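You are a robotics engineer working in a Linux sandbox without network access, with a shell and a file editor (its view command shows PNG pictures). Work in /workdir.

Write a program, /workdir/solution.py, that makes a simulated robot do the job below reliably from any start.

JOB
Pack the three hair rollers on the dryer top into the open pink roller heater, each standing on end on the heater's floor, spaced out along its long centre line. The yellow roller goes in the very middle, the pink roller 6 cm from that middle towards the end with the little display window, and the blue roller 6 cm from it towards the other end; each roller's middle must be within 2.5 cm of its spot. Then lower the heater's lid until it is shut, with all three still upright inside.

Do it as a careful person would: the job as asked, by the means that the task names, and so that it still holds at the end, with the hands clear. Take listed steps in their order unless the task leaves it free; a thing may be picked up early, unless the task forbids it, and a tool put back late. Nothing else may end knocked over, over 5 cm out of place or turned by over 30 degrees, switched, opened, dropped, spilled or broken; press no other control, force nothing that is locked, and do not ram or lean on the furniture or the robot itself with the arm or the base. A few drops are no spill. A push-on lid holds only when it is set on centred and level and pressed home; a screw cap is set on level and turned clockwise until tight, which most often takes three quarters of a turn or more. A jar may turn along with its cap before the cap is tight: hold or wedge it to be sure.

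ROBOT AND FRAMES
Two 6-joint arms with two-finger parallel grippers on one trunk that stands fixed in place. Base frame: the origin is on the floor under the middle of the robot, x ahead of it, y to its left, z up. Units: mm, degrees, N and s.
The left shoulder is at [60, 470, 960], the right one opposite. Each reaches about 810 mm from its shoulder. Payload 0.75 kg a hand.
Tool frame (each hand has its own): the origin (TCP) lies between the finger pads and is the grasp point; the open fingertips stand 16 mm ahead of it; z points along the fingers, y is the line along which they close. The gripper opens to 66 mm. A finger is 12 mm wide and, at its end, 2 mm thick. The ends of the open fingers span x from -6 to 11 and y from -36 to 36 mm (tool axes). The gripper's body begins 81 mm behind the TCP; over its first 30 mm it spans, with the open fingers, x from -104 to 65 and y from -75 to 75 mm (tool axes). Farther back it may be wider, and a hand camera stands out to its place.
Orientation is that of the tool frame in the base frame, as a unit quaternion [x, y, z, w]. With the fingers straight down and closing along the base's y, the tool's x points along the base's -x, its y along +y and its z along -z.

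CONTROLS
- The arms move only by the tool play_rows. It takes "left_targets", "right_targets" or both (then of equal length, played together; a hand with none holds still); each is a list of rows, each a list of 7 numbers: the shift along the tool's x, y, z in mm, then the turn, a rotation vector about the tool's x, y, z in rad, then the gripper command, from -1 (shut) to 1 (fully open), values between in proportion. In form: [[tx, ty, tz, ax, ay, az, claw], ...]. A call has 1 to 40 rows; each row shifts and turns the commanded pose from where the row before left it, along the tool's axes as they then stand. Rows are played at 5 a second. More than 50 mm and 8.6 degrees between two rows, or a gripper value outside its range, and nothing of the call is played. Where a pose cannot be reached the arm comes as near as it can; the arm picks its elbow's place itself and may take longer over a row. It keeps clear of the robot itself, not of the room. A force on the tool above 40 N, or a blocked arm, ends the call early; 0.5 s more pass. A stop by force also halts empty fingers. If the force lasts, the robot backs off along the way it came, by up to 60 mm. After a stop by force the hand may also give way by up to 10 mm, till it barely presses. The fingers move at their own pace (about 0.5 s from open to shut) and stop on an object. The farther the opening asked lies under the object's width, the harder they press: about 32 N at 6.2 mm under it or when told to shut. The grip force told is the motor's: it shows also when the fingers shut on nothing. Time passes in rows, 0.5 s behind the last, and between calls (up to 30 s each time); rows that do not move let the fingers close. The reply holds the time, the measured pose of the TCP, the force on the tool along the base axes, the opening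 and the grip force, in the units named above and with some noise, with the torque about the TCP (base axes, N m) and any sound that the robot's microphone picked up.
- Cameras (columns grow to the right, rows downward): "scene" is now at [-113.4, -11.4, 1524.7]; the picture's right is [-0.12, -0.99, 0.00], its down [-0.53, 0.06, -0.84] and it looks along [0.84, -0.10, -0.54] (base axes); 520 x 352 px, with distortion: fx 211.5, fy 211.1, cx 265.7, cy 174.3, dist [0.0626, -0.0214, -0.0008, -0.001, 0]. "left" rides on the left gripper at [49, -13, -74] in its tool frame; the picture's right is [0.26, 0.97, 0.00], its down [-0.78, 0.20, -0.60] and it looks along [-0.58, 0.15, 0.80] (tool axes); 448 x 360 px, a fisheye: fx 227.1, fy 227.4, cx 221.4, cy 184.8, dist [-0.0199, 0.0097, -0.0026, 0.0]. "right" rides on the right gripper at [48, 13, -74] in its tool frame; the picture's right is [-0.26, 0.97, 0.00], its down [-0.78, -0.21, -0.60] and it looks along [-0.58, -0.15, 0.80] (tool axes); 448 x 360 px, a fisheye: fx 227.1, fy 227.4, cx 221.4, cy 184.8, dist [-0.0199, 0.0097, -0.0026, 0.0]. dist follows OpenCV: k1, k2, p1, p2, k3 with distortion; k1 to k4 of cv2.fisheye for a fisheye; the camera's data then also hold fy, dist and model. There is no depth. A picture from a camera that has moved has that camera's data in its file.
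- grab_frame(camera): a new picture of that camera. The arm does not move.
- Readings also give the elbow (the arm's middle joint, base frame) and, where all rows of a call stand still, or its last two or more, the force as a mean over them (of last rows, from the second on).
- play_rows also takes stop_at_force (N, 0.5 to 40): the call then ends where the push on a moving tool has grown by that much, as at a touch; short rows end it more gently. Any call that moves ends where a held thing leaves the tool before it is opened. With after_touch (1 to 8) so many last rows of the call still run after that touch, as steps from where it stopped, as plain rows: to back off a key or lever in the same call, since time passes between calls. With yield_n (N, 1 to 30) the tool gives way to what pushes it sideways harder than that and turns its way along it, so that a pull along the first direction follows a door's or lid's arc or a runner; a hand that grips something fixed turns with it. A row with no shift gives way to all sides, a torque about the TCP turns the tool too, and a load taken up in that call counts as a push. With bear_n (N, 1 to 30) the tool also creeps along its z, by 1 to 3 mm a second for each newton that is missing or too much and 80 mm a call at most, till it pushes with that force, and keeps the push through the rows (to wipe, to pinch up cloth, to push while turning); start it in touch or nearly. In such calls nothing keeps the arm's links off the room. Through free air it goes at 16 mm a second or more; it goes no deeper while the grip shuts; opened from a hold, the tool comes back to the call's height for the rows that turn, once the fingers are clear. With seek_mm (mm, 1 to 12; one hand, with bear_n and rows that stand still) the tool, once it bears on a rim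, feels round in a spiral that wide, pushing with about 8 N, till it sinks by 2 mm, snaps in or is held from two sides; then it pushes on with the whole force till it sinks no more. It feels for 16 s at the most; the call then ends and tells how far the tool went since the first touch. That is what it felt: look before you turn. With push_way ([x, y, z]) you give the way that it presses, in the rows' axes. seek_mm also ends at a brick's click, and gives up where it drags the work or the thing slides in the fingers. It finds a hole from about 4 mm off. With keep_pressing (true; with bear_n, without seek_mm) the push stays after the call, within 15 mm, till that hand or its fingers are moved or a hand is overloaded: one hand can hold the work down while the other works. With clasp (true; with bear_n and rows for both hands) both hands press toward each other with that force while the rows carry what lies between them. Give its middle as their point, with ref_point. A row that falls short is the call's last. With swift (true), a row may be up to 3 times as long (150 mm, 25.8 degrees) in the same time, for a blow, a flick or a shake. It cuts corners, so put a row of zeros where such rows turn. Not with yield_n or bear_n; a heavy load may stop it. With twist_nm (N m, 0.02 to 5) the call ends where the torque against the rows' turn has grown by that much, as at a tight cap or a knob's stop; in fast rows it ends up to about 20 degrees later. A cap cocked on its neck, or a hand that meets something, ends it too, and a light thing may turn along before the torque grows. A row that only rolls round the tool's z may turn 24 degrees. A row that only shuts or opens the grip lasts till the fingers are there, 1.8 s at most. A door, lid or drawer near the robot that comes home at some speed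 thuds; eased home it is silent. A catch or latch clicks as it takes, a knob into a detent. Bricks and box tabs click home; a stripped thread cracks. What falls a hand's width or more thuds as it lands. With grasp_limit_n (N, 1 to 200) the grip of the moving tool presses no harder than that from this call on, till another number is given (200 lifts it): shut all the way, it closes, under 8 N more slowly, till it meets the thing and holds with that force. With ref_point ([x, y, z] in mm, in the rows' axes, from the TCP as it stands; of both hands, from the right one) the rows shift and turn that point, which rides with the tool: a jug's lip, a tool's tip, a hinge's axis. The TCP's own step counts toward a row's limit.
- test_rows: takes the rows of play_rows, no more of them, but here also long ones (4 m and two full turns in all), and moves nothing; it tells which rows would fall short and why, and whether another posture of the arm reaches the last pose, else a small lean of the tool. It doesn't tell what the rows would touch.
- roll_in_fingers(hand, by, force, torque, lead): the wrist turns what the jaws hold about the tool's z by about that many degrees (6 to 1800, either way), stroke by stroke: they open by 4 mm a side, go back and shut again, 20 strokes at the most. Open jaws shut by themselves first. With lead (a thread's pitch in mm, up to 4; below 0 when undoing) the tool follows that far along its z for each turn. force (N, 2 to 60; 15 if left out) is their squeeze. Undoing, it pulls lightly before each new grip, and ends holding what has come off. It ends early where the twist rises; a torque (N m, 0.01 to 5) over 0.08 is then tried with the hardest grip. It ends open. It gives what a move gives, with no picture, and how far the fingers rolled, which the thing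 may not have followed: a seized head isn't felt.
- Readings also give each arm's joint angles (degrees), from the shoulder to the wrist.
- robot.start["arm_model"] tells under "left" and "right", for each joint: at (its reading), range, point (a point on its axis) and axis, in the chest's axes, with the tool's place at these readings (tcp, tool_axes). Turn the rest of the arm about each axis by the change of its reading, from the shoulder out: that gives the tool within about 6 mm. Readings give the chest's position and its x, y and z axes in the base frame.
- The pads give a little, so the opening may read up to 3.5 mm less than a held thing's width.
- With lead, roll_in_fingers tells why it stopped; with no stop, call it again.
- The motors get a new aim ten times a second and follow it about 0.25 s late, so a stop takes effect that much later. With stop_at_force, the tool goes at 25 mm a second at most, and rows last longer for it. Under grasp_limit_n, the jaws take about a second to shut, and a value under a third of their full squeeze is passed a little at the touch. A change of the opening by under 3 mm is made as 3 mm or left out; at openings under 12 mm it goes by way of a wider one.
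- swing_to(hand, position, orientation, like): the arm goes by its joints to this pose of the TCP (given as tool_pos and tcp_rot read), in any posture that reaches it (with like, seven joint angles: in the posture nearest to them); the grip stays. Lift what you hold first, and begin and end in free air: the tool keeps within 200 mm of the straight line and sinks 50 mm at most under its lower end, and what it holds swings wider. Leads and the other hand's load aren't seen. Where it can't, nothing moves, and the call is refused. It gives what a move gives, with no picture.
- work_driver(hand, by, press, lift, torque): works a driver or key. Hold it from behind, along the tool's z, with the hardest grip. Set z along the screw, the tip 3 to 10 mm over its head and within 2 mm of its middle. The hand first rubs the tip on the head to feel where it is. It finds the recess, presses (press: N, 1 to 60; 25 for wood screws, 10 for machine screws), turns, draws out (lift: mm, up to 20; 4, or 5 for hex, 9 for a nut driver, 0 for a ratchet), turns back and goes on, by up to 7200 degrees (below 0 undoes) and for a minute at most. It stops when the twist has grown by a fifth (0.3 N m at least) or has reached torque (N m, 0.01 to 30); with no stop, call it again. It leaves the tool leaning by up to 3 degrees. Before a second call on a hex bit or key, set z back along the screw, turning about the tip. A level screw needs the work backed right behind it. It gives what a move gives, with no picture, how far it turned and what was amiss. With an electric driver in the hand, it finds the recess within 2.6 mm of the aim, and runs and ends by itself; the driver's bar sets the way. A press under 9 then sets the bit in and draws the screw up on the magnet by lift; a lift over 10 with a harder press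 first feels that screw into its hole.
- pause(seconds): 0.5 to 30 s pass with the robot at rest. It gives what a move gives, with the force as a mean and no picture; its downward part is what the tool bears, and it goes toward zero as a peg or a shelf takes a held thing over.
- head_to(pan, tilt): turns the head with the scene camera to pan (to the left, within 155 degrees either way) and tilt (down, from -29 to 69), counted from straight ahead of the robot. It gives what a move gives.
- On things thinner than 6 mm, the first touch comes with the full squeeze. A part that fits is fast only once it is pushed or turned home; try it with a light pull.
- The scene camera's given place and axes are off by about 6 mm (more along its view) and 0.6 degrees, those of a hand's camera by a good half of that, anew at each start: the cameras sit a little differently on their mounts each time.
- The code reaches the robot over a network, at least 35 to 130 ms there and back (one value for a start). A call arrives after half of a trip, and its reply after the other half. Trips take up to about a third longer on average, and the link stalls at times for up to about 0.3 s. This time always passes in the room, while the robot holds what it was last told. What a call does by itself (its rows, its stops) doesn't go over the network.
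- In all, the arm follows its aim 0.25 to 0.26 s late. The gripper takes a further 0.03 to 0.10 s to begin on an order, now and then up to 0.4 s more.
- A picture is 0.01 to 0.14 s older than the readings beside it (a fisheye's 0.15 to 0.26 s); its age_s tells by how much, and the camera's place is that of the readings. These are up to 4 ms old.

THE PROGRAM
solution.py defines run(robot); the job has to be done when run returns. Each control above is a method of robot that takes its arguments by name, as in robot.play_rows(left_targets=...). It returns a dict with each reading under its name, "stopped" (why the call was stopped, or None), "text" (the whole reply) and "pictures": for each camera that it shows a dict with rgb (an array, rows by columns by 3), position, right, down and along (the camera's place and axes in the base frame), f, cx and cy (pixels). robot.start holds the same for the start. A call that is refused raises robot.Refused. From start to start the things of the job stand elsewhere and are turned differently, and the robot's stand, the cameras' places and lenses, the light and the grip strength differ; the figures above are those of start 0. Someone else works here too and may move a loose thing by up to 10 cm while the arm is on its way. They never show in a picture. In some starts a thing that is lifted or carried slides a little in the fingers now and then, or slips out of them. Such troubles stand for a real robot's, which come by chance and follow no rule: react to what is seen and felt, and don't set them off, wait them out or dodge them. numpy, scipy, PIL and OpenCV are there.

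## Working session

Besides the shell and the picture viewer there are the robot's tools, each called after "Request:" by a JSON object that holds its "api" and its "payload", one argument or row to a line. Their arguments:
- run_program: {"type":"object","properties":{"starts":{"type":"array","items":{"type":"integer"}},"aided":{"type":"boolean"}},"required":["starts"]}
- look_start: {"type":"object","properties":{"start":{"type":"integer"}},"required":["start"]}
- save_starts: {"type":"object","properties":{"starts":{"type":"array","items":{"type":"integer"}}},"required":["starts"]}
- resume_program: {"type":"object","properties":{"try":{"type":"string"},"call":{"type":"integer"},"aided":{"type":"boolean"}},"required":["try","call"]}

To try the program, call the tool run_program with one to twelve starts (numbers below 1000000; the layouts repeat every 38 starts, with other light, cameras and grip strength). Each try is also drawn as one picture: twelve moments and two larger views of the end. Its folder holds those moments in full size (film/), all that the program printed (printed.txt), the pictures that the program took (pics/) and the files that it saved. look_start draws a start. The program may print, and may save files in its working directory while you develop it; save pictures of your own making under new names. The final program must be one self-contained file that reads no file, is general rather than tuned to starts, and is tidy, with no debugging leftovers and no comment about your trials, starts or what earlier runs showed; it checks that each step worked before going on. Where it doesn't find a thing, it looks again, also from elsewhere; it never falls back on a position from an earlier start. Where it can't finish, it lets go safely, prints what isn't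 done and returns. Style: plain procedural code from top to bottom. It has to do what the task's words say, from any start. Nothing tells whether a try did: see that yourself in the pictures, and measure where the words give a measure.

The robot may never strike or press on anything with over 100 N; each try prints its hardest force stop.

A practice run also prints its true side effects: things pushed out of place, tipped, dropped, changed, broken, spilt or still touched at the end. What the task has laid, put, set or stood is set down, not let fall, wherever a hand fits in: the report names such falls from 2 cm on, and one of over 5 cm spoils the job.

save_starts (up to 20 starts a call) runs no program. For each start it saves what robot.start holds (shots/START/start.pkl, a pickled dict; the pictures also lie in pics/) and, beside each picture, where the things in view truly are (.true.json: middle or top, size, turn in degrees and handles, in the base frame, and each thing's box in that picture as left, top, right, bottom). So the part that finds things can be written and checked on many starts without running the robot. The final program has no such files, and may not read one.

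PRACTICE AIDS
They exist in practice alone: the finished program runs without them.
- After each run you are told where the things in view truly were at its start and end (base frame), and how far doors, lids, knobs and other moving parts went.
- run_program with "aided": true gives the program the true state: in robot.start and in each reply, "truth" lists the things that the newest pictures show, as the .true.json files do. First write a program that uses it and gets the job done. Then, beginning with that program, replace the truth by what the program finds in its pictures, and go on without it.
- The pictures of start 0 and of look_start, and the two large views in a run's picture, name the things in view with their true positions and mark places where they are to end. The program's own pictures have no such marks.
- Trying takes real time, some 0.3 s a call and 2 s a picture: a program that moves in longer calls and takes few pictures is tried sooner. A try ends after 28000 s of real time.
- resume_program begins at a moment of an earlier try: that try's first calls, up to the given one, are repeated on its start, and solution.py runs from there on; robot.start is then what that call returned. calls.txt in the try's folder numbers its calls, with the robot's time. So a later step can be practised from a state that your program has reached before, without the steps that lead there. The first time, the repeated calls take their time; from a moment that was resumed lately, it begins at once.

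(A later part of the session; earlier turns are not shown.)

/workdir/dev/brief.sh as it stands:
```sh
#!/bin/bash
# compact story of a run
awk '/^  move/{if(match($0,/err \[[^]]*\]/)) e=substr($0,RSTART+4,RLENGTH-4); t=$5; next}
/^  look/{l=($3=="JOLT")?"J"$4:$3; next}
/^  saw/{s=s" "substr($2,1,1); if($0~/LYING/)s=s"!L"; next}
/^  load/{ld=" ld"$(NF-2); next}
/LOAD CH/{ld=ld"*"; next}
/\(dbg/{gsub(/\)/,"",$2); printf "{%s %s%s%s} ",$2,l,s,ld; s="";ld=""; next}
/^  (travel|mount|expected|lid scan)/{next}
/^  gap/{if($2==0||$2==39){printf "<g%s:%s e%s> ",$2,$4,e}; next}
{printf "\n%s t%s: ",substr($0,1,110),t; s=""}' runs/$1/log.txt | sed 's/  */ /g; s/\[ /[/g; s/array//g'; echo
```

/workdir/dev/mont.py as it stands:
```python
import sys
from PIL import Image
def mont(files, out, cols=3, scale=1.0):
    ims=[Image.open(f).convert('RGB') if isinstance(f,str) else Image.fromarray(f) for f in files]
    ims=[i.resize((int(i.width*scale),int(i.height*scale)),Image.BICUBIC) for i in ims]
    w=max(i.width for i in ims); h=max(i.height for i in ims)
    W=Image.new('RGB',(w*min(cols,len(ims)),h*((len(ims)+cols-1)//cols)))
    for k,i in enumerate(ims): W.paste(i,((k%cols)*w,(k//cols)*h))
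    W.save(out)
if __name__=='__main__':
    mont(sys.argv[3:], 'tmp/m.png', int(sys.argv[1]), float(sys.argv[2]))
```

```bash
cd /workdir && for r in 1 7 9 20; do echo "=== $r"; bash dev/brief.sh 012_start$r; done
```

```text
=== 1

scene [546.5 -120.5 920.2 0.3] 196 197 t: 
scene [546.6 -120.6 920.1 0.2] 196 197 t: {1 119/153 b p p y} {2 167/170 b p} 
plan pink fits r25:5 r30:6 r35:4 grasps r30:16 r35:16 t8.8: 
PICK pink right 30 [0.3 0.4 -0.9] 50 [-117.8 194.4 32.7] t8.8: {3 70/71 p} {4 18/42 p} 
plan pink fits r25:5 r30:6 r35:4 grasps r25:7 r30:7 r35:7 t17.1: 
PICK pink right 30 [0.4 0.3 -0.9] 50 [-90.9 135.5 30.6] t17.1: {5 69/69 p} {6 47/47 p} <g0:30.6 e[-0.2 1.2 0.5]> {7 54/58 ld0.35} 
setting 4.7 (([5., 52., 16.]), 20, -3) t33.8: {8 66/66 ld0.78} {9 39/40 ld0.69} <g39:38.7 e[-0.7 -0.1 1.6]> {10 101/104 p} 
plan blue fits r20:4 r25:6 r30:5 r35:4 grasps r20:16 r25:16 r30:16 r35:16 t52.1: 
PICK blue right 25 [0.4 0.1 -0.9] 50 [-108.6 -199.5 27.8] t52.1: {11 77/83 b y} {12 51/60 b y} <g0:29.7 e[1.2 -0.4 0.2]> {13 68/81 ld0.21} 
setting 5.6 (([0., -52., 16.]), -10, 0) t69.6: {14 80/85 p ld0.28} {15 33/38 p ld0.34} <g39:39.6 e[0.6 0.1 1.7]> {16 106/115 b p} 
plan yellow fits r20:4 r25:4 r30:3 r35:3 grasps r55:2 r60:7 r65:12 r70:8 r75:1 t88.3: 
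PICK yellow right 65 [0.3 0.8 -0.4] 50 [165.7 -72.1 24.8] t88.3: {17 6/42 y} 
plan yellow fits r20:4 r25:4 r30:3 r35:3 grasps r55:-1 r60:7 r65:13 r70:13 r75:5 t100.7: 
PICK yellow right 65 [0.3 0.9 -0.4] 50 [151.6 -76.9 29.4] t100.7: {18 9/44 y} {19 5/34 y} <g0:29.4 e[1.4 0.8 0.5]> {20 50/76 ld0.31} 
setting -1.5 (([25., -170., 0.]), 90, 0) t115.7: {21 32/59 ld0.55} {22 J36/71 ld0.46} 
scene [546.6 -120.6 920.2 0.1] 186 187 t126.0: 
setting 0.4 (([25., -170., 0.]), 90, 0) t126.0: {23 33/58 ld0.53} {24 46/74 ld0.46} <g39:39.3 e[0.6 0.7 1.6]> {25 69/111 y} 
plan yellow fits r20:4 r25:4 r30:3 r35:3 grasps r20:16 r25:16 r30:16 r35:16 t142.0: 
PICK yellow right 25 [0.4 0.1 -0.9] 50 [24.8 -166.4 30.1] t142.0: {26 17/27 b y} {27 0/0 y} <g0:30.0 e[-0.4 -1. -2.2]> {28 0/0 ld0.34} 
setting 1.7 (([5., 0., 16.]), 50, -3) t162.0: {29 106/106 b ld0.37} {30 74/77 b ld0.31} <g39:39.0 e[-0.3 0.8 2.2]> {31 115/115 b y} {32 111/137 b y} {33 131/131 b p y} {34 J59/110} 
 LID 99 t207.8: {35 91/135} 
scene [546.3 -120.6 920.3 0.2] 196 197 t207.8: {36 J57/112 b p y} 
 LID 99 t221.3: {37 94/129} 
scene [546.5 -120.5 920.2 0.2] 196 197 t221.3: {38 J58/114 b p y} 
 LID 99 t233.7: {39 88/131} 
scene [546.9 -120.6 920. 0. ] 186 187 t233.7: {40 61/95 b p y p} 
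 LID 9 t268.2: {41 100/148} <g0:0.0 e[0.3 -0.7 0.6]> 
 pressed, short by 1.0 t285.9: {42 J74/143} 
scene [546.3 -120.7 920.5 0.3] 191 218 t296.0: <g0:0.0 e[-0.9 -1.2 -1.7]> 
 pressed, short by 1.5 t314.3: {43 J91/142} 
=== 7

scene [493.4 38.7 911.4 0.3] 178 180 t: 
plan pink fits l25:6 l30:5 l35:4 grasps l25:16 l30:16 l35:16 t: {1 139/155 b} {2 155/155 p} 
plan pink fits l25:6 l30:5 l35:4 grasps l25:16 l30:16 l35:16 t9.5: 
PICK pink left 25 [0.3 -0.3 -0.9] 50 [-119.5 208.4 33.1] t9.5: {3 54/54 p} {4 56/56 p} <g0:30.7 e[1.3 0. -0.1]> {5 55/55 ld0.13} 
setting 6.0 (([0., 52., 16.]), 10, 0) t27.4: {6 74/74 b ld0.38} {7 42/42 ld0.31} <g39:38.6 e[-0.7 -0.5 3. ]> {8 107/107 b} {9 137/140 p} 
plan blue fits l30:2 l35:2 l40:2 grasps r20:16 r25:16 r30:16 r35:16 r40:16 r45:16 r50:16 r55:15 r60:15 r65:15 t54.6: {10 144/153 b p y} {11 159/160 b} 
plan blue fits l30:2 l35:2 l40:2 grasps r20:16 r25:16 r30:16 r35:16 r40:16 r45:16 r50:16 r55:15 r60:15 r65:14 t72.0: 
PICK blue right 20 [0.2 0.2 -0.9] 50 [82.3 -172.4 28.5] t72.0: {12 20/20 b y} {13 0/0 b y} <g0:30.4 e[-0.4 0. -0.1]> {14 0/0 y ld0.17} 
setting -1.2 (([0., -49., 16.]), 60, 3) t90.5: {15 98/101 y ld0.18} {16 74/79 y ld0.11} <g39:38.6 e[-0. 0.1 2.5]> {17 105/113 b y} 
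plan yellow fits l20:4 l25:4 l30:3 grasps r40:6 r45:16 r50:16 r55:16 r60:15 r65:15 r70:14 r75:6 t110.3: 
PICK yellow right 45 [0.4 0.6 -0.7] 50 [164.4 -121.9 30.2] t110.3: {18 27/37 y} {19 1/29 y} <g0:30.7 e[0.3 -1.3 0.3]> {20 10/34 ld0.20} 
setting -4.6 (([-140., -170., 0.]), -70, 0) t130.9: {21 0/0 ld0.25} {22 0/0 ld0.17} <g39:38.6 e[0.7 -0.9 3.2]> {23 58/63 y} 
plan yellow fits l20:4 l25:4 l30:3 grasps l30:13 t157.1: 
PICK yellow left 30 [0.2 -0.5 -0.9] 50 [-139.1 -170.4 30.3] t157.1: 
 NO ROUTE -25.267362138915146 t157.1: 
plan yellow fits l20:4 l25:4 l30:3 grasps l30:13 t157.1: 
PICK yellow left 30 [0.2 -0.5 -0.9] 50 [-139.1 -170.4 30.3] t157.1: 
 NO ROUTE -25.267362138915146 t157.1: 
plan yellow fits l20:4 l25:4 l30:3 grasps l30:13 t157.1: 
PICK yellow left 30 [0.2 -0.5 -0.9] 50 [-139.1 -170.4 30.3] t157.1: 
 NO ROUTE -25.267362138915146 t157.1: 
plan yellow fits l20:4 l25:4 l30:3 grasps l30:13 t157.1: 
PICK yellow left 30 [0.2 -0.5 -0.9] 50 [-139.1 -170.4 30.3] t157.1: 
 NO ROUTE -25.267362138915146 t157.1: 
plan yellow fits l20:4 l25:4 l30:3 grasps l30:13 t157.1: 
PICK yellow left 30 [0.2 -0.5 -0.9] 50 [-139.1 -170.4 30.3] t157.1: 
 NO ROUTE -25.267362138915146 t157.1: 
plan yellow fits l20:4 l25:4 l30:3 grasps l30:13 t157.1: 
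PICK yellow left 30 [0.2 -0.5 -0.9] 50 [-139.1 -170.4 30.3] t157.1: 
 NO ROUTE -25.267362138915146 t157.1: 
plan yellow fits l20:4 l25:4 l30:3 grasps l30:13 t157.1: 
PICK yellow left 30 [0.2 -0.5 -0.9] 50 [-139.1 -170.4 30.3] t157.1: 
 NO ROUTE -25.267362138915146 t157.1: 
plan yellow fits l20:4 l25:4 l30:3 grasps l30:13 t157.1: 
PICK yellow left 30 [0.2 -0.5 -0.9] 50 [-139.1 -170.4 30.3] t157.1: 
 NO ROUTE -25.267362138915146 t157.1: 
plan yellow fits l20:4 l25:4 l30:3 grasps l30:13 t157.1: 
PICK yellow left 30 [0.2 -0.5 -0.9] 50 [-139.1 -170.4 30.3] t157.1: 
 NO ROUTE -25.267362138915146 t157.1: 
plan yellow fits l20:4 l25:4 l30:3 grasps l30:13 t157.1: 
PICK yellow left 30 [0.2 -0.5 -0.9] 50 [-139.1 -170.4 30.3] t157.1: 
 NO ROUTE -25.267362138915146 t157.1: 
plan yellow fits l20:4 l25:4 l30:3 grasps l30:13 t157.1: 
PICK yellow left 30 [0.2 -0.5 -0.9] 50 [-139.1 -170.4 30.3] t157.1: 
 NO ROUTE -25.267362138915146 t157.1: 
plan yellow fits l20:4 l25:4 l30:3 grasps l30:13 t157.1: 
PICK yellow left 30 [0.2 -0.5 -0.9] 50 [-139.1 -170.4 30.3] t157.1: 
 NO ROUTE -25.267362138915146 t157.1: 
plan yellow fits l20:4 l25:4 l30:3 grasps l30:13 t157.1: 
PICK yellow left 30 [0.2 -0.5 -0.9] 50 [-139.1 -170.4 30.3] t157.1: 
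 NO ROUTE -25.267362138915146 t157.1: 
plan yellow fits l20:4 l25:4 l30:3 grasps l30:13 t157.1: 
PICK yellow left 30 [0.2 -0.5 -0.9] 50 [-139.1 -170.4 30.3] t157.1: 
 NO ROUTE -25.267362138915146 t157.1: 
plan yellow fits l20:4 l25:4 l30:3 grasps l30:13 t157.1: 
PICK yellow left 30 [0.2 -0.5 -0.9] 50 [-139.1 -170.4 30.3] t157.1: 
 NO ROUTE -25.267362138915146 t157.1: 
plan yellow fits l20:4 l25:4 l30:3 grasps l30:13 t157.1: 
PICK yellow left 30 [0.2 -0.5 -0.9] 50 [-139.1 -170.4 30.3] t157.1: 
 NO ROUTE -25.267362138915146 t157.1: 
plan yellow fits l20:4 l25:4 l30:3 grasps l30:13 t157.1: 
PICK yellow left 30 [0.2 -0.5 -0.9] 50 [-139.1 -170.4 30.3] t157.1: 
 NO ROUTE -25.267362138915146 t157.1: 
plan yellow fits l20:4 l25:4 l30:3 grasps l30:13 t157.1: 
PICK yellow left 30 [0.2 -0.5 -0.9] 50 [-139.1 -170.4 30.3] t157.1: 
 NO ROUTE -25.267362138915146 t157.1: 
plan yellow fits l20:4 l25:4 l30:3 grasps l30:13 t157.1: 
PICK yellow left 30 [0.2 -0.5 -0.9] 50 [-139.1 -170.4 30.3] t157.1: 
 NO ROUTE -25.267362138915146 t157.1: 
plan yellow fits l20:4 l25:4 l30:3 grasps l30:13 t157.1: 
PICK yellow left 30 [0.2 -0.5 -0.9] 50 [-139.1 -170.4 30.3] t157.1: 
 NO ROUTE -25.267362138915146 t157.1: 
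plan yellow fits l20:4 l25:4 l30:3 grasps l30:13 t157.1: 
PICK yellow left 30 [0.2 -0.5 -0.9] 50 [-139.1 -170.4 30.3] t157.1: 
 NO ROUTE -25.267362138915146 t157.1: 
plan yellow fits l20:4 l25:4 l30:3 grasps l30:13 t157.1: 
PICK yellow left 30 [0.2 -0.5 -0.9] 50 [-139.1 -170.4 30.3] t157.1: 
 NO ROUTE -25.267362138915146 t157.1: 
plan yellow fits l20:4 l25:4 l30:3 grasps l30:13 t157.1: 
PICK yellow left 30 [0.2 -0.5 -0.9] 50 [-139.1 -170.4 30.3] t157.1: 
 NO ROUTE -25.267362138915146 t157.1: 
plan yellow fits l20:4 l25:4 l30:3 grasps l30:13 t157.1: 
PICK yellow left 30 [0.2 -0.5 -0.9] 50 [-139.1 -170.4 30.3] t157.1: 
 NO ROUTE -25.267362138915146 t157.1: 
plan yellow fits l20:4 l25:4 l30:3 grasps l30:13 t157.1: 
PICK yellow left 30 [0.2 -0.5 -0.9] 50 [-139.1 -170.4 30.3] t157.1: 
 NO ROUTE -25.267362138915146 t157.1: 
plan yellow fits l20:4 l25:4 l30:3 grasps l30:13 t157.1: 
PICK yellow left 30 [0.2 -0.5 -0.9] 50 [-139.1 -170.4 30.3] t157.1: 
 NO ROUTE -25.267362138915146 t157.1: 
plan yellow fits l20:4 l25:4 l30:3 grasps l30:13 t157.1: 
PICK yellow left 30 [0.2 -0.5 -0.9] 50 [-139.1 -170.4 30.3] t157.1: 
 NO ROUTE -25.267362138915146 t157.1: 
plan yellow fits l20:4 l25:4 l30:3 grasps l30:13 t157.1: 
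PICK yellow left 30 [0.2 -0.5 -0.9] 50 [-139.1 -170.4 30.3] t157.1: 
 NO ROUTE -25.267362138915146 t157.1: 
plan yellow fits l20:4 l25:4 l30:3 grasps l30:13 t157.1: 
PICK yellow left 30 [0.2 -0.5 -0.9] 50 [-139.1 -170.4 30.3] t157.1: 
 NO ROUTE -25.267362138915146 t157.1: 
plan yellow fits l20:4 l25:4 l30:3 grasps l30:13 t157.1: 
PICK yellow left 30 [0.2 -0.5 -0.9] 50 [-139.1 -170.4 30.3] t157.1: 
 NO ROUTE -25.267362138915146 t157.1: 
plan yellow fits l20:4 l25:4 l30:3 grasps l30:13 t157.1: 
PICK yellow left 30 [0.2 -0.5 -0.9] 50 [-139.1 -170.4 30.3] t157.1: 
 NO ROUTE -25.267362138915146 t157.1: 
plan yellow fits l20:4 l25:4 l30:3 grasps l30:13 t157.1: 
PICK yellow left 30 [0.2 -0.5 -0.9] 50 [-139.1 -170.4 30.3] t157.1: 
 NO ROUTE -25.267362138915146 t157.1: 
plan yellow fits l20:4 l25:4 l30:3 grasps l30:13 t157.1: 
PICK yellow left 30 [0.2 -0.5 -0.9] 50 [-139.1 -170.4 30.3] t157.1: 
 NO ROUTE -25.267362138915146 t157.1: 
plan yellow fits l20:4 l25:4 l30:3 grasps l30:13 t157.1: 
PICK yellow left 30 [0.2 -0.5 -0.9] 50 [-139.1 -170.4 30.3] t157.1: 
 NO ROUTE -25.267362138915146 t157.1: 
 NO ROUTE -25.267362138915146 t157.1: 
=== 9

scene [489.5 35. 914. 0.4] 185 186 t: 
scene [489.5 34.9 914.2 0.4] 185 186 t: {1 140/143 b p b} {2 162/162 b p} {3 24/24 b y} 
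plan pink fits l25:6 l30:5 l35:4 grasps l25:16 l30:16 l35:16 t14.8: {4 142/157 b p} {5 164/165 p} 
plan pink fits l25:6 l30:5 l35:4 grasps l25:16 l30:16 l35:16 t29.5: 
PICK pink left 25 [0.3 -0.3 -0.9] 50 [-61.7 149.7 32.3] t29.5: {6 102/103 p} {7 108/109 p} 
plan pink fits l25:6 l30:5 l35:4 grasps l25:16 l30:16 l35:16 t38.6: 
PICK pink left 25 [0.3 -0.2 -0.9] 50 [30. 180.7 30.2] t38.6: {8 51/52 p} {9 21/21 p} <g0:30.7 e[-0.5 0.5 0.2]> {10 0/0 ld0.34} 
setting 5.5 (([5., 52., 16.]), 20, 0) t52.9: {11 75/75 ld0.56} {12 43/43 ld0.80} <g39:38.6 e[-0.6 0.4 3.3]> {13 101/101} {14 120/122 p} 
plan blue fits l30:1 l35:2 l40:1 r40:1 grasps r40:16 t80.9: 
PICK blue right 40 [0.5 0.4 -0.8] 50 [41.2 -162.6 30.9] t80.9: {15 61/67 b} {16 21/21 b y} <g0:29.6 e[1.2 0.3 -0.1]> {17 0/0 ld0.36} 
setting 0.5 (([5., -56., 16.]), -10, 3) t104.8: {18 73/74 p ld0.17} {19 28/30 ld0.66} 
STOPPED stopped in row 4 (right hand): the force on the tool passed its limit at 40 N (the readings are from a t117.0: 
left_tool_pos: [302.1, 472.4, 1157.2] t117.0: 
left_tcp_rot: [0.001, 1.0, -0.002, -0.002] t117.0: 
left_contact_force: [7.0, -0.3, 9.0] t117.0: 
left_moment: [0.07, 0.4, 0.04] t117.0: 
left_finger_gap: 65.8 t117.0: 
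left_grip_force: 0.1 t117.0: 
left_joint angles: [-0.8, -19.1, 0.0, 90.8, 0.3, 108.6, -0.8] t117.0: 
left_elbow: [17.9, 469.1, 1263.2] t117.0: 
right_tool_pos: [492.8, -16.3, 1006.4] t117.0: 
right_tcp_rot: [0.112, 0.926, -0.013, 0.361] t117.0: 
right_contact_force: [-13.6, -21.8, -8.5] t117.0: 
right_moment: [0.15, -0.22, 0.14] t117.0: 
right_finger_gap: 29.6 t117.0: 
right_grip_force: 19.3 t117.0: 
right_joint angles: [57.7, 48.6, 0.0, 33.8, -38.9, 80.5, 72.2] t117.0: 
right_elbow: [201.1, -247.1, 1113.9] t117.0: 
right joints allow a turn about the tool's z of: [100.0, -240.0] t117.0: 
chest position: [0.1, 0.2, 960.3] t117.0: 
chest axes: [[1.0, 0.0, 0.0], [0.0, 1.0, 0.0], [0.0, 0.0, 1.0]] t117.0: 
head pan, tilt: [16.0, 31.1] t117.0: 
stops so far: 1, the hardest at 40 N t117.0: 
stopped in row 4 (right hand): the force on the tool passed its limit at 40 N (the readings are from after the t117.0: 
setting 0.5 (([0., -56., 16.]), -10, 0) t117.0: {20 74/74 p ld0.17} {21 38/39 ld0.12} 
STOPPED stopped in row 6 (right hand): the force on the tool passed its limit at 40 N (the readings are from a t126.4: 
left_tool_pos: [302.0, 472.5, 1157.2] t126.4: 
left_tcp_rot: [0.001, 1.0, -0.001, -0.002] t126.4: 
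left_contact_force: [-1.2, 1.2, -2.5] t126.4: 
left_mean force: [-0.65, 2.08, -1.65] t126.4: 
left_moment: [-0.07, -0.43, -0.05] t126.4: 
left_finger_gap: 65.8 t126.4: 
left_grip_force: 0.0 t126.4: 
left_joint angles: [-0.8, -19.1, 0.0, 90.8, 0.2, 108.6, -0.8] t126.4: 
left_elbow: [17.9, 469.1, 1263.2] t126.4: 
right_tool_pos: [491.1, -15.5, 997.8] t126.4: 
right_tcp_rot: [0.108, 0.935, -0.01, 0.337] t126.4: 
right_contact_force: [12.7, 20.7, 7.3] t126.4: 
right_mean force: [21.45, 32.45, 6.49] t126.4: 
right_moment: [-0.26, 0.2, -0.16] t126.4: 
right_finger_gap: 29.6 t126.4: 
right_grip_force: 18.9 t126.4: 
right_joint angles: [57.1, 49.3, 0.0, 32.8, -35.7, 81.2, 70.6] t126.4: 
right_elbow: [204.9, -246.9, 1111.1] t126.4: 
right joints allow a turn about the tool's z of: [100.0, -240.0] t126.4: 
chest position: [0.1, 0.2, 960.3] t126.4: 
chest axes: [[1.0, 0.0, 0.0], [0.0, 1.0, 0.0], [0.0, 0.0, 1.0]] t126.4: 
head pan, tilt: [16.0, 31.1] t126.4: 
stops so far: 2, the hardest at 40 N t126.4: 
stopped in row 6 (right hand): the force on the tool passed its limit at 40 N (the readings are from after the t126.4: 
setting 0.4 (([0., -56., 16.]), -10, 0) t126.4: {22 76/77 p ld0.16} {23 37/38 ld0.08} 
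STOPPED stopped in row 7 (right hand): the force on the tool passed its limit at 40 N (the readings are from a t138.7: 
left_tool_pos: [302.0, 472.5, 1157.2] t138.7: 
left_tcp_rot: [0.001, 1.0, -0.001, -0.003] t138.7: 
left_contact_force: [-0.6, 0.6, -2.6] t138.7: 
left_moment: [-0.08, -0.39, -0.06] t138.7: 
left_finger_gap: 65.8 t138.7: 
left_grip_force: 0.0 t138.7: 
left_joint angles: [-0.8, -19.1, 0.0, 90.8, 0.2, 108.6, -0.8] t138.7: 
left_elbow: [17.9, 469.1, 1263.2] t138.7: 
right_tool_pos: [491.1, -16.4, 1005.1] t138.7: 
right_tcp_rot: [0.113, 0.934, -0.011, 0.337] t138.7: 
right_contact_force: [-11.0, -17.1, -8.2] t138.7: 
right_moment: [0.18, -0.25, 0.14] t138.7: 
right_finger_gap: 29.6 t138.7: 
right_grip_force: 18.5 t138.7: 
right_joint angles: [57.1, 49.8, 0.0, 30.4, -35.7, 82.8, 69.9] t138.7: 
right_elbow: [205.0, -245.1, 1108.1] t138.7: 
right joints allow a turn about the tool's z of: [100.0, -240.0] t138.7: 
chest position: [0.1, 0.2, 960.3] t138.7: 
chest axes: [[1.0, 0.0, 0.0], [0.0, 1.0, 0.0], [0.0, 0.0, 1.0]] t138.7: 
head pan, tilt: [16.0, 31.1] t138.7: 
stops so far: 3, the hardest at 40 N t138.7: 
stopped in row 7 (right hand): the force on the tool passed its limit at 40 N (the readings are from after the t138.7: 
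setting 0.4 (([0., -56., 16.]), -10, 0) t138.7: 
STOPPED stopped in row 7 (right hand): the force on the tool passed its limit at 40 N (the readings are from a t138.7: 
left_tool_pos: [302.0, 472.5, 1157.2] t138.7: 
left_tcp_rot: [0.001, 1.0, -0.001, -0.003] t138.7: 
left_contact_force: [-0.7, 1.4, -2.1] t138.7: 
left_mean force: [-1.26, 0.86, -2.38] t138.7: 
left_moment: [-0.11, -0.41, -0.05] t138.7: 
left_finger_gap: 65.8 t138.7: 
left_grip_force: 0.0 t138.7: 
left_joint angles: [-0.8, -19.1, 0.0, 90.8, 0.2, 108.6, -0.8] t138.7: 
left_elbow: [17.9, 469.1, 1263.2] t138.7: 
right_tool_pos: [473.9, -12.3, 1077.3] t138.7: 
right_tcp_rot: [0.092, 0.925, 0.028, 0.366] t138.7: 
right_contact_force: [11.8, 19.2, 10.3] t138.7: 
right_mean force: [12.19, 20.03, 3.34] t138.7: 
right_moment: [-0.22, 0.17, -0.18] t138.7: 
right_finger_gap: 29.6 t138.7: 
right_grip_force: 19.4 t138.7: 
right_joint angles: [58.9, 44.2, 0.0, 28.5, -36.6, 84.0, 66.5] t138.7: 
right_elbow: [190.1, -254.1, 1134.0] t138.7: 
right joints allow a turn about the tool's z of: [100.0, -240.0] t138.7: 
chest position: [0.1, 0.2, 960.3] t138.7: 
chest axes: [[1.0, 0.0, 0.0], [0.0, 1.0, 0.0], [0.0, 0.0, 1.0]] t138.7: 
head pan, tilt: [16.0, 31.1] t138.7: 
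stops so far: 4, the hardest at 40 N t138.7: 
stopped in row 7 (right hand): the force on the tool passed its limit at 40 N (the readings are from after the t138.7: 
setting -4.3 (([-140., -170., 0.]), -70, 0) t138.7: {24 0/0 ld0.20} {25 0/0 ld0.16} <g39:39.7 e[0.4 -1. 3.5]> {26 42/47 b} 
plan blue fits l30:1 l35:2 l40:1 r40:0 grasps l35:16 l40:16 r40:16 t165.3: 
PICK blue left 35 [0.2 -0.5 -0.8] 50 [-141. -171.9 29.6] t165.3: {27 54/58 b} {28 24/33 b} <g0:30.2 e[1.3 0.4 1.3]> {29 42/50 ld0.26} 
setting 3.5 (([10., -56., 16.]), -20, 0) t198.0: {30 71/71 p ld0.13} {31 28/29 ld0.35} <g39:39.1 e[1.1 0.6 1.4]> {32 79/79 b p} 
plan yellow fits l20:3 l25:7 l30:7 l35:7 l40:5 grasps r70:-1 t218.5: 
PICK yellow right 70 [0.6 0.8 -0.3] 50 [191.9 -45. 23.6] t218.5: {33 5/19} 
scene [489.1 34.9 914.5 0.3] 184 186 t235.6: {34 23/23 b p b y} 
plan yellow fits l20:3 l25:7 l30:7 l35:7 l40:5 grasps r65:6 r70:8 r75:1 t242.6: 
PICK yellow right 70 [0.4 0.9 -0.3] 50 [168. -61.3 25.4] t242.6: {35 3/34 y} 
plan yellow fits l20:3 l25:7 l30:7 l35:7 l40:5 grasps t252.0: 
scene [489.4 34.8 914.3 0.3] 185 186 t252.0: {36 25/26 b p b y} 
plan yellow fits l20:3 l25:7 l30:7 l35:7 l40:5 grasps r65:6 r70:8 r75:2 t259.9: 
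PICK yellow right 70 [0.4 0.9 -0.3] 50 [168. -62. 26.1] t259.9: {37 8/34 y} 
plan yellow fits l20:3 l25:7 l30:7 l35:7 l40:5 grasps r75:-1 t269.5: 
PICK yellow right 75 [0.5 0.8 -0.3] 50 [179.3 -33.8 30.3] t269.5: {38 5/25} 
scene [489.4 34.9 914.3 0.6] 185 186 t275.0: {39 21/22 b p b y} 
plan yellow fits l20:3 l25:7 l30:7 l35:7 l40:5 grasps r60:-2 r65:6 r70:8 r75:1 t282.8: 
PICK yellow right 70 [0.4 0.9 -0.3] 50 [167.6 -62.3 25.1] t282.8: {40 5/33} 
scene [489.3 34.9 914.6 0.5] 185 186 t292.6: {41 25/25 b p b y} 
plan yellow fits l20:3 l25:7 l30:7 l35:7 l40:5 grasps r65:6 r70:8 r75:1 t299.3: 
PICK yellow right 70 [0.4 0.9 -0.3] 50 [168.8 -61.7 24.7] t299.3: {42 5/34 y} 
plan yellow fits l20:3 l25:7 l30:7 l35:7 l40:5 grasps t309.1: 
=== 20

scene [484.4 -162.4 911.6 -0.4] 186 187 t: 
scene [484.4 -162.4 911.5 -0.3] 185 187 t: {1 141/149 b p b p} {2 144/144 b p} {3 33/34 y} 
plan pink fits r20:4 r25:6 r30:6 r35:4 grasps r20:16 r25:16 r30:16 r35:16 t13.2: 
PICK pink right 25 [0.3 0.3 -0.9] 50 [-128.3 163.7 32.1] t13.2: {4 60/60 p} {5 60/60 p} <g0:30.2 e[0.5 -0.6 0.3]> {6 66/71 ld0.42} 
setting 6.1 (([0., 52., 16.]), 20, 0) t32.0: {7 64/64 ld0.59} {8 39/40 ld0.37} <g39:39.1 e[1.8 0.6 2.9]> {9 95/96 p} 
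plan blue fits r20:4 r25:6 r30:5 r35:4 grasps r20:16 r25:16 r30:16 r35:16 t48.6: 
PICK blue right 25 [0.4 0.1 -0.9] 50 [16.9 -175.5 29.1] t48.6: {10 17/22 b} {11 0/0 b} <g0:30.2 e[-0. -0.2 -0.6]> {12 20/21 ld0.24} 
setting 5.9 (([0., -52., 16.]), -10, 0) t65.6: {13 78/78 p ld0.24} {14 37/39 p ld0.34} <g39:39.3 e[1. 0.3 1.6]> {15 92/93 b p} 
plan yellow fits r20:4 r25:4 r30:3 r35:3 grasps r35:-1 r40:8 r45:7 r50:7 r55:7 r60:6 r65:7 r70:7 r75:2 t82.8: 
PICK yellow right 40 [0.3 0.6 -0.8] 50 [181.5 -67.6 26.2] t82.8: {16 13/29} 
scene [484.5 -162.8 911.7 -0.5] 186 187 t96.1: {17 40/40 b p b p y} 
plan yellow fits r20:4 r25:4 r30:3 r35:3 grasps r35:-1 r40:8 r45:8 r50:7 r55:7 r60:7 r65:7 r70:7 r75:2 t99.3: 
PICK yellow right 40 [0.3 0.6 -0.8] 50 [180.9 -67.6 26.2] t99.3: {18 10/29} 
scene [485. -162.5 911.2 -0.4] 184 187 t106.8: {19 38/39 b p p y} 
plan yellow fits r20:4 r25:4 r30:3 r35:3 grasps r35:-1 r40:7 r45:7 r50:7 r55:7 r60:6 r65:6 r70:6 r75:2 t110.2: 
PICK yellow right 40 [0.3 0.6 -0.8] 50 [181.5 -66.8 26. ] t110.2: {20 6/29} 
scene [484.3 -162. 911.9 -0.5] 186 187 t118.1: {21 38/39 b p p y} 
plan yellow fits r20:4 r25:4 r30:3 r35:3 grasps r40:9 r45:8 r50:8 r55:8 r60:7 r65:7 r70:7 r75:2 t121.5: 
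PICK yellow right 40 [0.3 0.6 -0.8] 50 [180.5 -67.5 26.5] t121.5: {22 7/24} 
scene [484.9 -162.5 911.3 -0.6] 186 187 t129.2: {23 40/40 b p p y} 
plan yellow fits r20:4 r25:4 r30:3 r35:3 grasps r35:-1 r40:7 r45:7 r50:7 r55:7 r60:6 r65:6 r70:6 r75:2 t132.6: 
PICK yellow right 40 [0.3 0.6 -0.8] 50 [181.5 -66.6 26. ] t132.6: {24 7/24} 
scene [485.1 -162.6 911.4 -0.5] 186 187 t140.5: {25 39/40 b p p y} 
plan yellow fits r20:4 r25:4 r30:3 r35:3 grasps r35:0 r40:6 r45:6 r50:6 r55:6 r60:6 r65:6 r70:6 r75:2 t143.9: 
PICK yellow right 35 [0.3 0.5 -0.8] 50 [182.4 -65.5 25.7] t143.9: {26 11/24} 
scene [485.4 -162.1 911.4 -0.3] 183 187 t152.8: {27 38/39 b p p y} 
plan yellow fits r20:4 r25:4 r30:3 r35:3 grasps r35:-0 r40:6 r45:6 r50:6 r55:6 r60:6 r65:6 r70:6 r75:1 t156.7: 
PICK yellow right 35 [0.3 0.5 -0.8] 50 [181.9 -65.3 25.3] t156.7: {28 8/24} 
scene [485.8 -162.1 911.1 -0.5] 185 187 t165.2: {29 40/41 b p p y} 
plan yellow fits r20:4 r25:4 r30:3 r35:3 grasps r35:-0 r40:7 r45:7 r50:7 r55:6 r60:6 r65:6 r70:6 r75:1 t170.0: 
PICK yellow right 35 [0.3 0.5 -0.8] 50 [181.7 -65.8 25.3] t170.0: {30 7/24} 
scene [485.9 -162.4 911. -0.1] 183 187 t178.6: {31 39/39 b p p y} 
plan yellow fits r20:4 r25:4 r30:3 r35:3 grasps r35:-1 r40:8 r45:8 r50:7 r55:7 r60:7 r65:7 r70:7 r75:2 t182.5: 
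PICK yellow right 40 [0.3 0.6 -0.8] 50 [180.9 -66.3 25.8] t182.5: {32 10/29} 
scene [485.2 -162. 911.2 -0.5] 184 187 t190.6: {33 38/39 b p y} 
plan yellow fits r20:4 r25:4 r30:3 r35:3 grasps r40:8 r45:9 r50:8 r55:8 r60:8 r65:8 r70:8 r75:2 t193.9: 
PICK yellow right 40 [0.3 0.6 -0.8] 50 [180.1 -67.6 26.4] t193.9: {34 12/25} 
scene [485.1 -162.1 911.5 -0.3] 185 187 t202.0: {35 38/40 b p b p y} 
plan yellow fits r20:4 r25:4 r30:3 r35:3 grasps r40:8 r45:8 r50:8 r55:8 r60:7 r65:7 r70:7 r75:2 t205.4: 
PICK yellow right 40 [0.3 0.6 -0.8] 50 [180.3 -67.1 25.8] t205.4: {36 8/28} 
scene [484.8 -161.8 911.5 -0.5] 183 187 t213.0: {37 39/39 b p p y} 
plan yellow fits r20:4 r25:4 r30:3 r35:3 grasps r35:-1 r40:7 r45:7 r50:7 r55:7 r60:6 r65:6 r70:6 r75:1 t216.4: 
PICK yellow right 40 [0.3 0.6 -0.8] 50 [181.1 -66.6 25.4] t216.4: {38 10/29} 
scene [485.9 -162. 910.9 -0.1] 186 187 t224.8: {39 40/41 b p p} {40 25/39 y} 
plan yellow fits r20:4 r25:4 r30:3 r35:3 grasps r35:-0 r40:9 r45:10 r50:10 r55:10 r60:10 r65:10 r70:10 r75:4 t232.4: 
PICK yellow right 45 [0.3 0.7 -0.7] 50 [178.3 -66.3 28.1] t232.4: {41 9/24} 
scene [484.3 -161.8 911.7 -0.4] 184 187 t239.8: {42 39/40 b p p y} 
plan yellow fits r20:4 r25:4 r30:3 r35:3 grasps r35:-1 r40:7 r45:7 r50:7 r55:7 r60:6 r65:6 r70:6 r75:1 t243.2: 
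PICK yellow right 45 [0.3 0.6 -0.7] 50 [181.3 -65.8 25.3] t243.2: {43 7/26} 
scene [485.2 -162. 911.3 0.1] 186 187 t251.2: {44 39/39 b p b p y} 
plan yellow fits r20:4 r25:4 r30:3 r35:3 grasps r35:-1 r40:8 r45:8 r50:7 r55:7 r60:7 r65:6 r70:6 r75:1 t254.6: 
PICK yellow right 45 [0.3 0.6 -0.7] 50 [180.6 -66.2 24.8] t254.6: {45 9/29} 
scene [484.9 -161.9 911.4 -0.3] 185 187 t262.3: {46 37/37 b p b p y} 
plan yellow fits r20:4 r25:4 r30:3 r35:3 grasps r35:-1 r40:7 r45:7 r50:7 r55:7 r60:6 r65:6 r70:6 r75:1 t265.8: 
PICK yellow right 45 [0.3 0.6 -0.7] 50 [181.1 -66.4 25.3] t265.8: {47 8/29} 
scene [485.7 -162.4 911.1 -0.3] 186 187 t273.7: {48 37/39 b p p y} 
plan yellow fits r20:4 r25:4 r30:3 r35:3 grasps r40:8 r45:8 r50:8 r55:8 r60:7 r65:7 r70:7 r75:2 t277.4: 
PICK yellow right 40 [0.3 0.6 -0.8] 50 [180.3 -67.2 25.7] t277.4: {49 7/25} 
scene [485.6 -162.4 911.2 -0.3] 184 187 t285.6: {50 38/38 b p b p y} 
plan yellow fits r20:4 r25:4 r30:3 r35:3 grasps r35:-1 r40:7 r45:7 r50:7 r55:7 r60:6 r65:6 r70:6 r75:1 t289.1: 
PICK yellow right 45 [0.3 0.6 -0.7] 50 [181.2 -65.7 24.8] t289.1: {51 11/29} 
scene [485.7 -162.3 911. -0.1] 186 187 t297.1: {52 40/40 b p p y} 
plan yellow fits r20:4 r25:4 r30:3 r35:3 grasps r35:-1 r40:8 r45:8 r50:7 r55:7 r60:7 r65:7 r70:7 r75:2 t300.6: 
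PICK yellow right 40 [0.3 0.6 -0.8] 50 [180.8 -66.9 25.7] t300.6: {53 10/24} 
```

```bash
cd /workdir && export OMP_NUM_THREADS=1 && cat dev/show.py && python3 dev/show.py 3 0.7 - 012_start20:3,16,17,18 012_start9:3,33,34,35,37
```

```text
import sys; sys.path.insert(0,'/workdir/dev')
from mont import mont; import cv2
# show.py cols scale crop run:n,n,n ...
cols,scale,crop=int(sys.argv[1]),float(sys.argv[2]),sys.argv[3]; ims=[]
for a in sys.argv[4:]:
    run,ns=a.split(':')
    for n in ns.split(','):
        im=cv2.imread(f'/workdir/runs/{run}/dbg_{int(n):02d}.jpg')[...,::-1].copy()
        if crop=='c': im=im[0:440,230:670].copy()
        cv2.putText(im,n,(8,30),0,1,(255,255,0),2); ims.append(im)
mont(ims,'/workdir/tmp/m.png',cols,scale)
```

View /workdir/tmp/m.png

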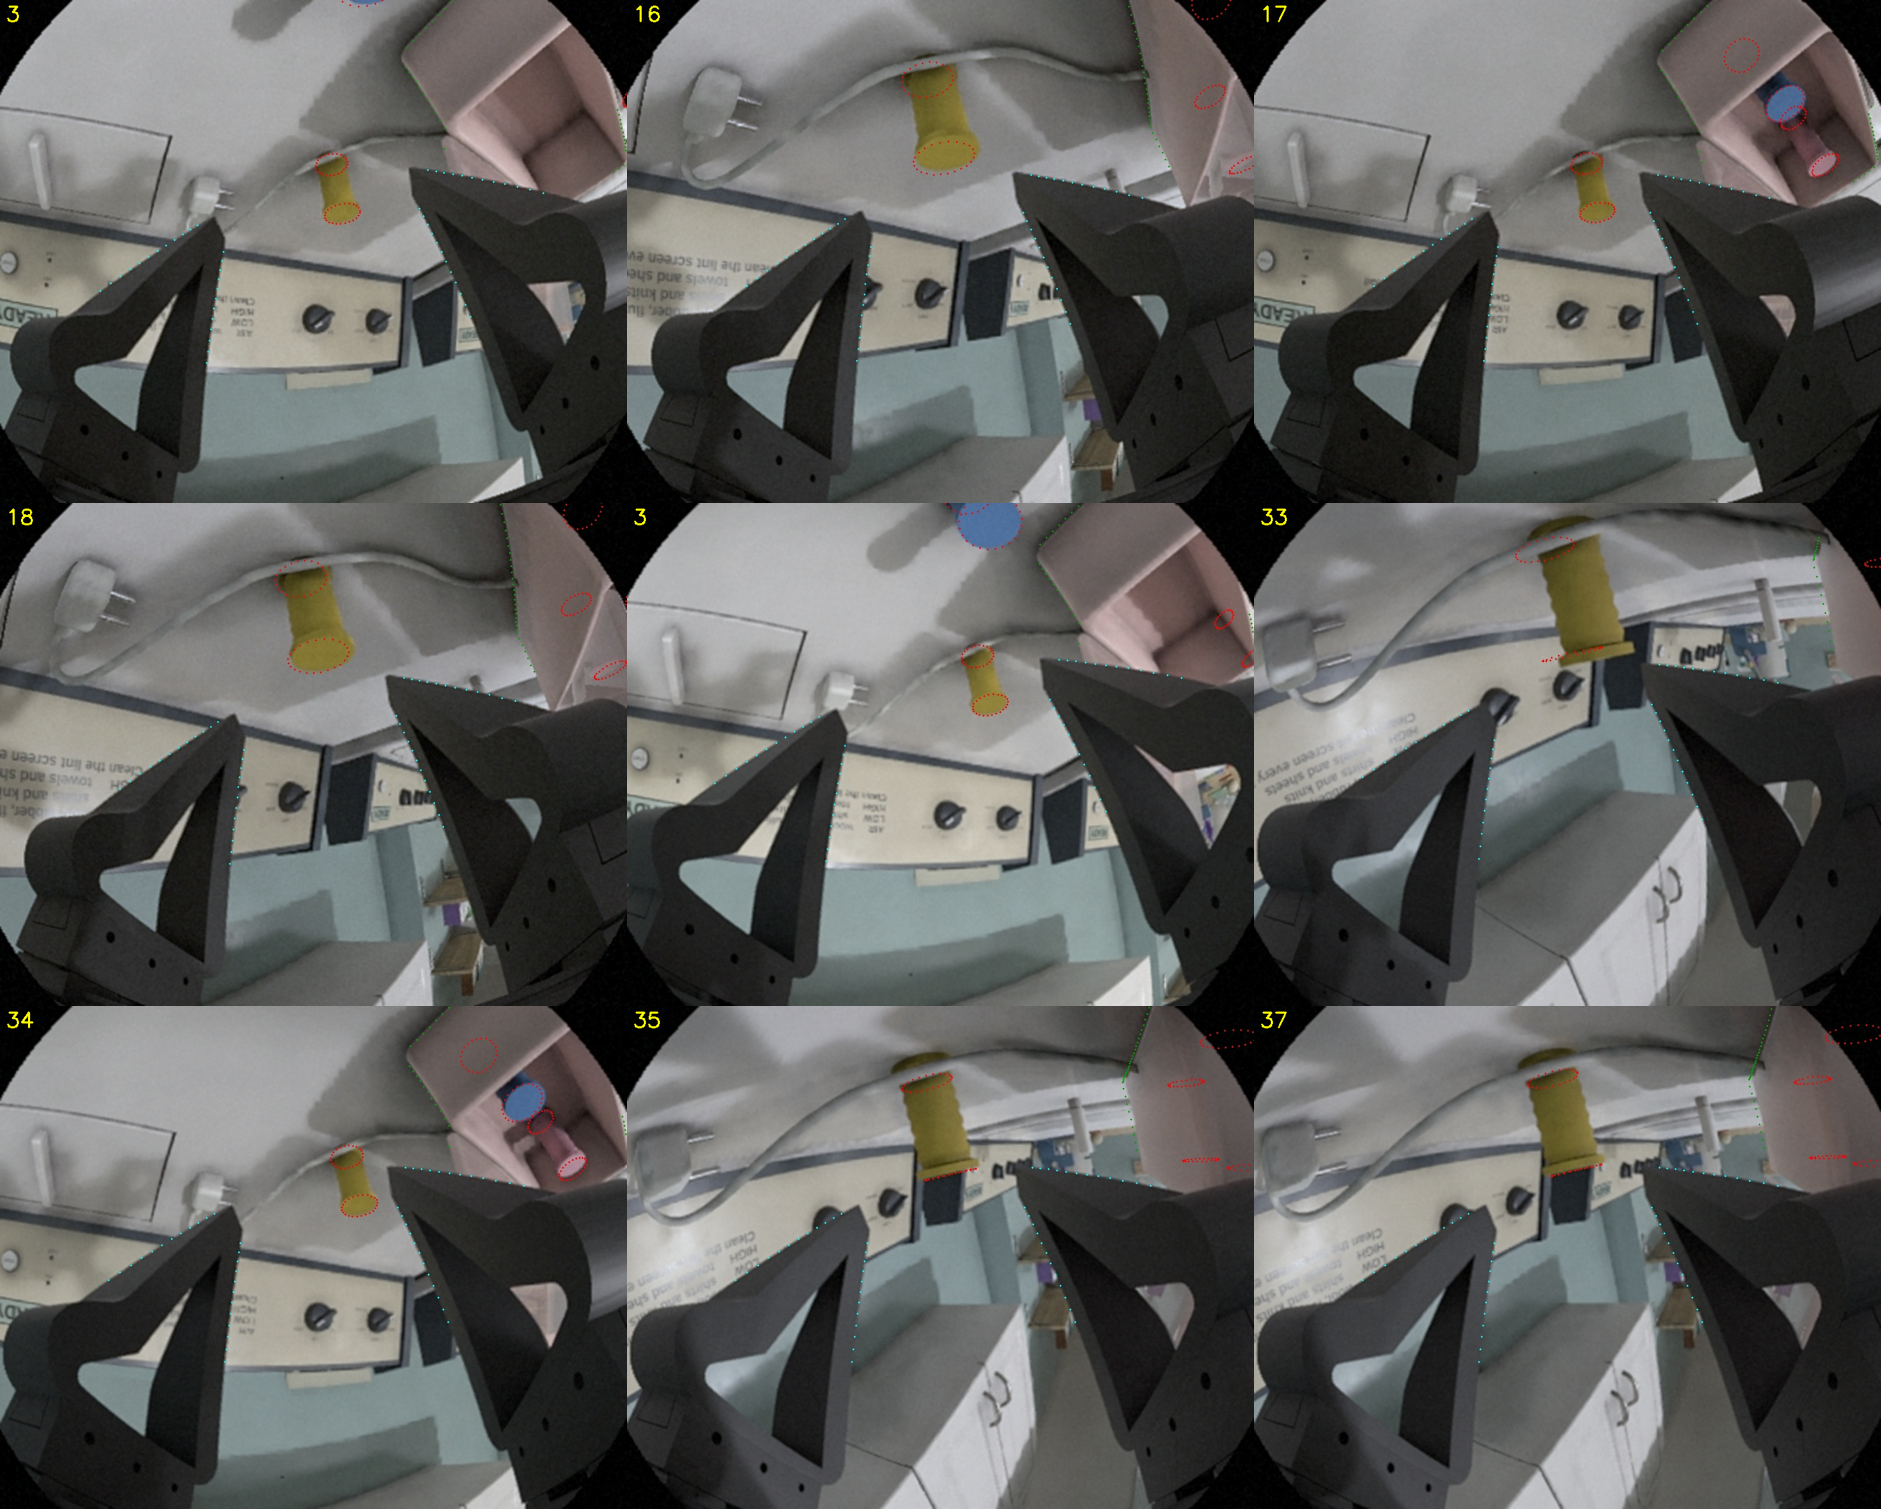

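```bash
cd /workdir && export OMP_NUM_THREADS=1 && python3 dev/show.py 3 0.7 - 012_start1:34,35,40,41,42,43 012_start7:20,22,23; grep -n -E "lid scan|HEARD" runs/012_start1/log.txt | cut -c1-170; grep -n -B12 -m1 "NO ROUTE" runs/012_start7/log.txt | cut -c1-220
```

```text
237:  lid scan 0:0.11 2:0.38 4:0.52 6:0.66 8:0.84 10:0.74 12:0.58 15:0.50 20:0.63 40:0.66 70:0.74 100:1.70
239:  lid scan 0:-0.22 2:0.03 4:0.10 6:0.16 8:0.22 10:0.21 12:0.09 15:0.08 20:0.18 40:0.23 70:0.18 100:0.88
255:  lid scan 0:-0.09 2:0.33 4:0.49 6:0.66 8:0.60 10:0.53 12:0.45 15:0.42 20:0.46 40:0.41 70:0.62 100:1.62
257:  lid scan 0:-0.32 2:0.01 4:0.07 6:0.14 8:0.16 10:0.14 12:0.07 15:0.06 20:0.10 40:0.14 70:0.32 100:1.02
273:  lid scan 0:-0.02 2:0.36 4:0.44 6:0.66 8:0.67 10:0.57 12:0.49 15:0.46 20:0.49 40:0.49 70:0.68 100:1.69
275:  lid scan 0:-0.28 2:-0.02 4:0.04 6:0.16 8:0.15 10:0.14 12:0.08 15:0.08 20:0.09 40:0.15 70:0.28 100:1.03
295:  lid scan 0:1.32 2:1.32 4:1.39 6:1.55 8:1.83 10:1.90 12:1.67 15:1.65 20:0.99 40:1.11 70:0.71 100:0.73
297:  lid scan 0:0.64 2:0.64 4:0.68 6:0.79 8:1.03 10:1.04 12:0.78 15:0.61 20:0.43 40:0.40 70:0.07 100:0.10
310:  lid scan 0:2.00 2:1.97 4:1.85 6:1.75 8:1.75 10:1.68 12:1.64 15:1.57 20:1.50 40:1.06 70:0.92 100:0.89
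325:  lid scan 0:2.08 2:2.09 4:1.94 6:1.84 8:1.82 10:1.77 12:1.72 15:1.65 20:1.60 40:1.10 70:0.92 100:0.83
151-  load z 53 moved [0.3 0.3 0. ] tilt 0.4 miss 0.17 share 0.50
152-  (dbg 22)
153-  move right 5 t 148.8 at [-140.  -168.6   60.8] err [1.  0.  0.4] dq [-0.09, -0.05, -0.04, -0.04, -0.16, 0.08] gap 29.9 F [3.3, 4.8, 5.7]
154-  move right 4 t 150.6 at [-140.3 -169.5   54.6] err [ 0.7 -0.9  3.2] dq [0.01, -0.3, 0.05, -0.46, 0.17, 0.03] gap 29.6 F [3.1, 6.9, 12.2]
155-  gap 39 -> 38.6 0.1
156-  move right 21 t 157.1 at [-162.6 -101.1  119.8] err [ 2.8  0.8 -1.2] dq [-0.26, 0.41, -0.68, 0.03, -0.21, -0.17] gap 38.6 F [0.8, 2.4, 4.4]
157-  look right  58/63 shift [-0.3  1.5 -0.7] cal [ -0.9   0.1  -0.3   2.6   3.6   2.7  -0.    0.3   0.2 480.4  42.6 912.6  -0.3]
158-  saw yellow [-139.1 -170.4   30.3]  +-3.6 
159-  (dbg 23)
160-plan yellow fits l20:4 l25:4 l30:3 grasps l30:13
161-PICK yellow left 30 [ 0.2 -0.5 -0.9] 50 [-139.1 -170.4   30.3]
162-  gap 50 -> 50.5 0.1
163:  NO ROUTE -25.267362138915146
```

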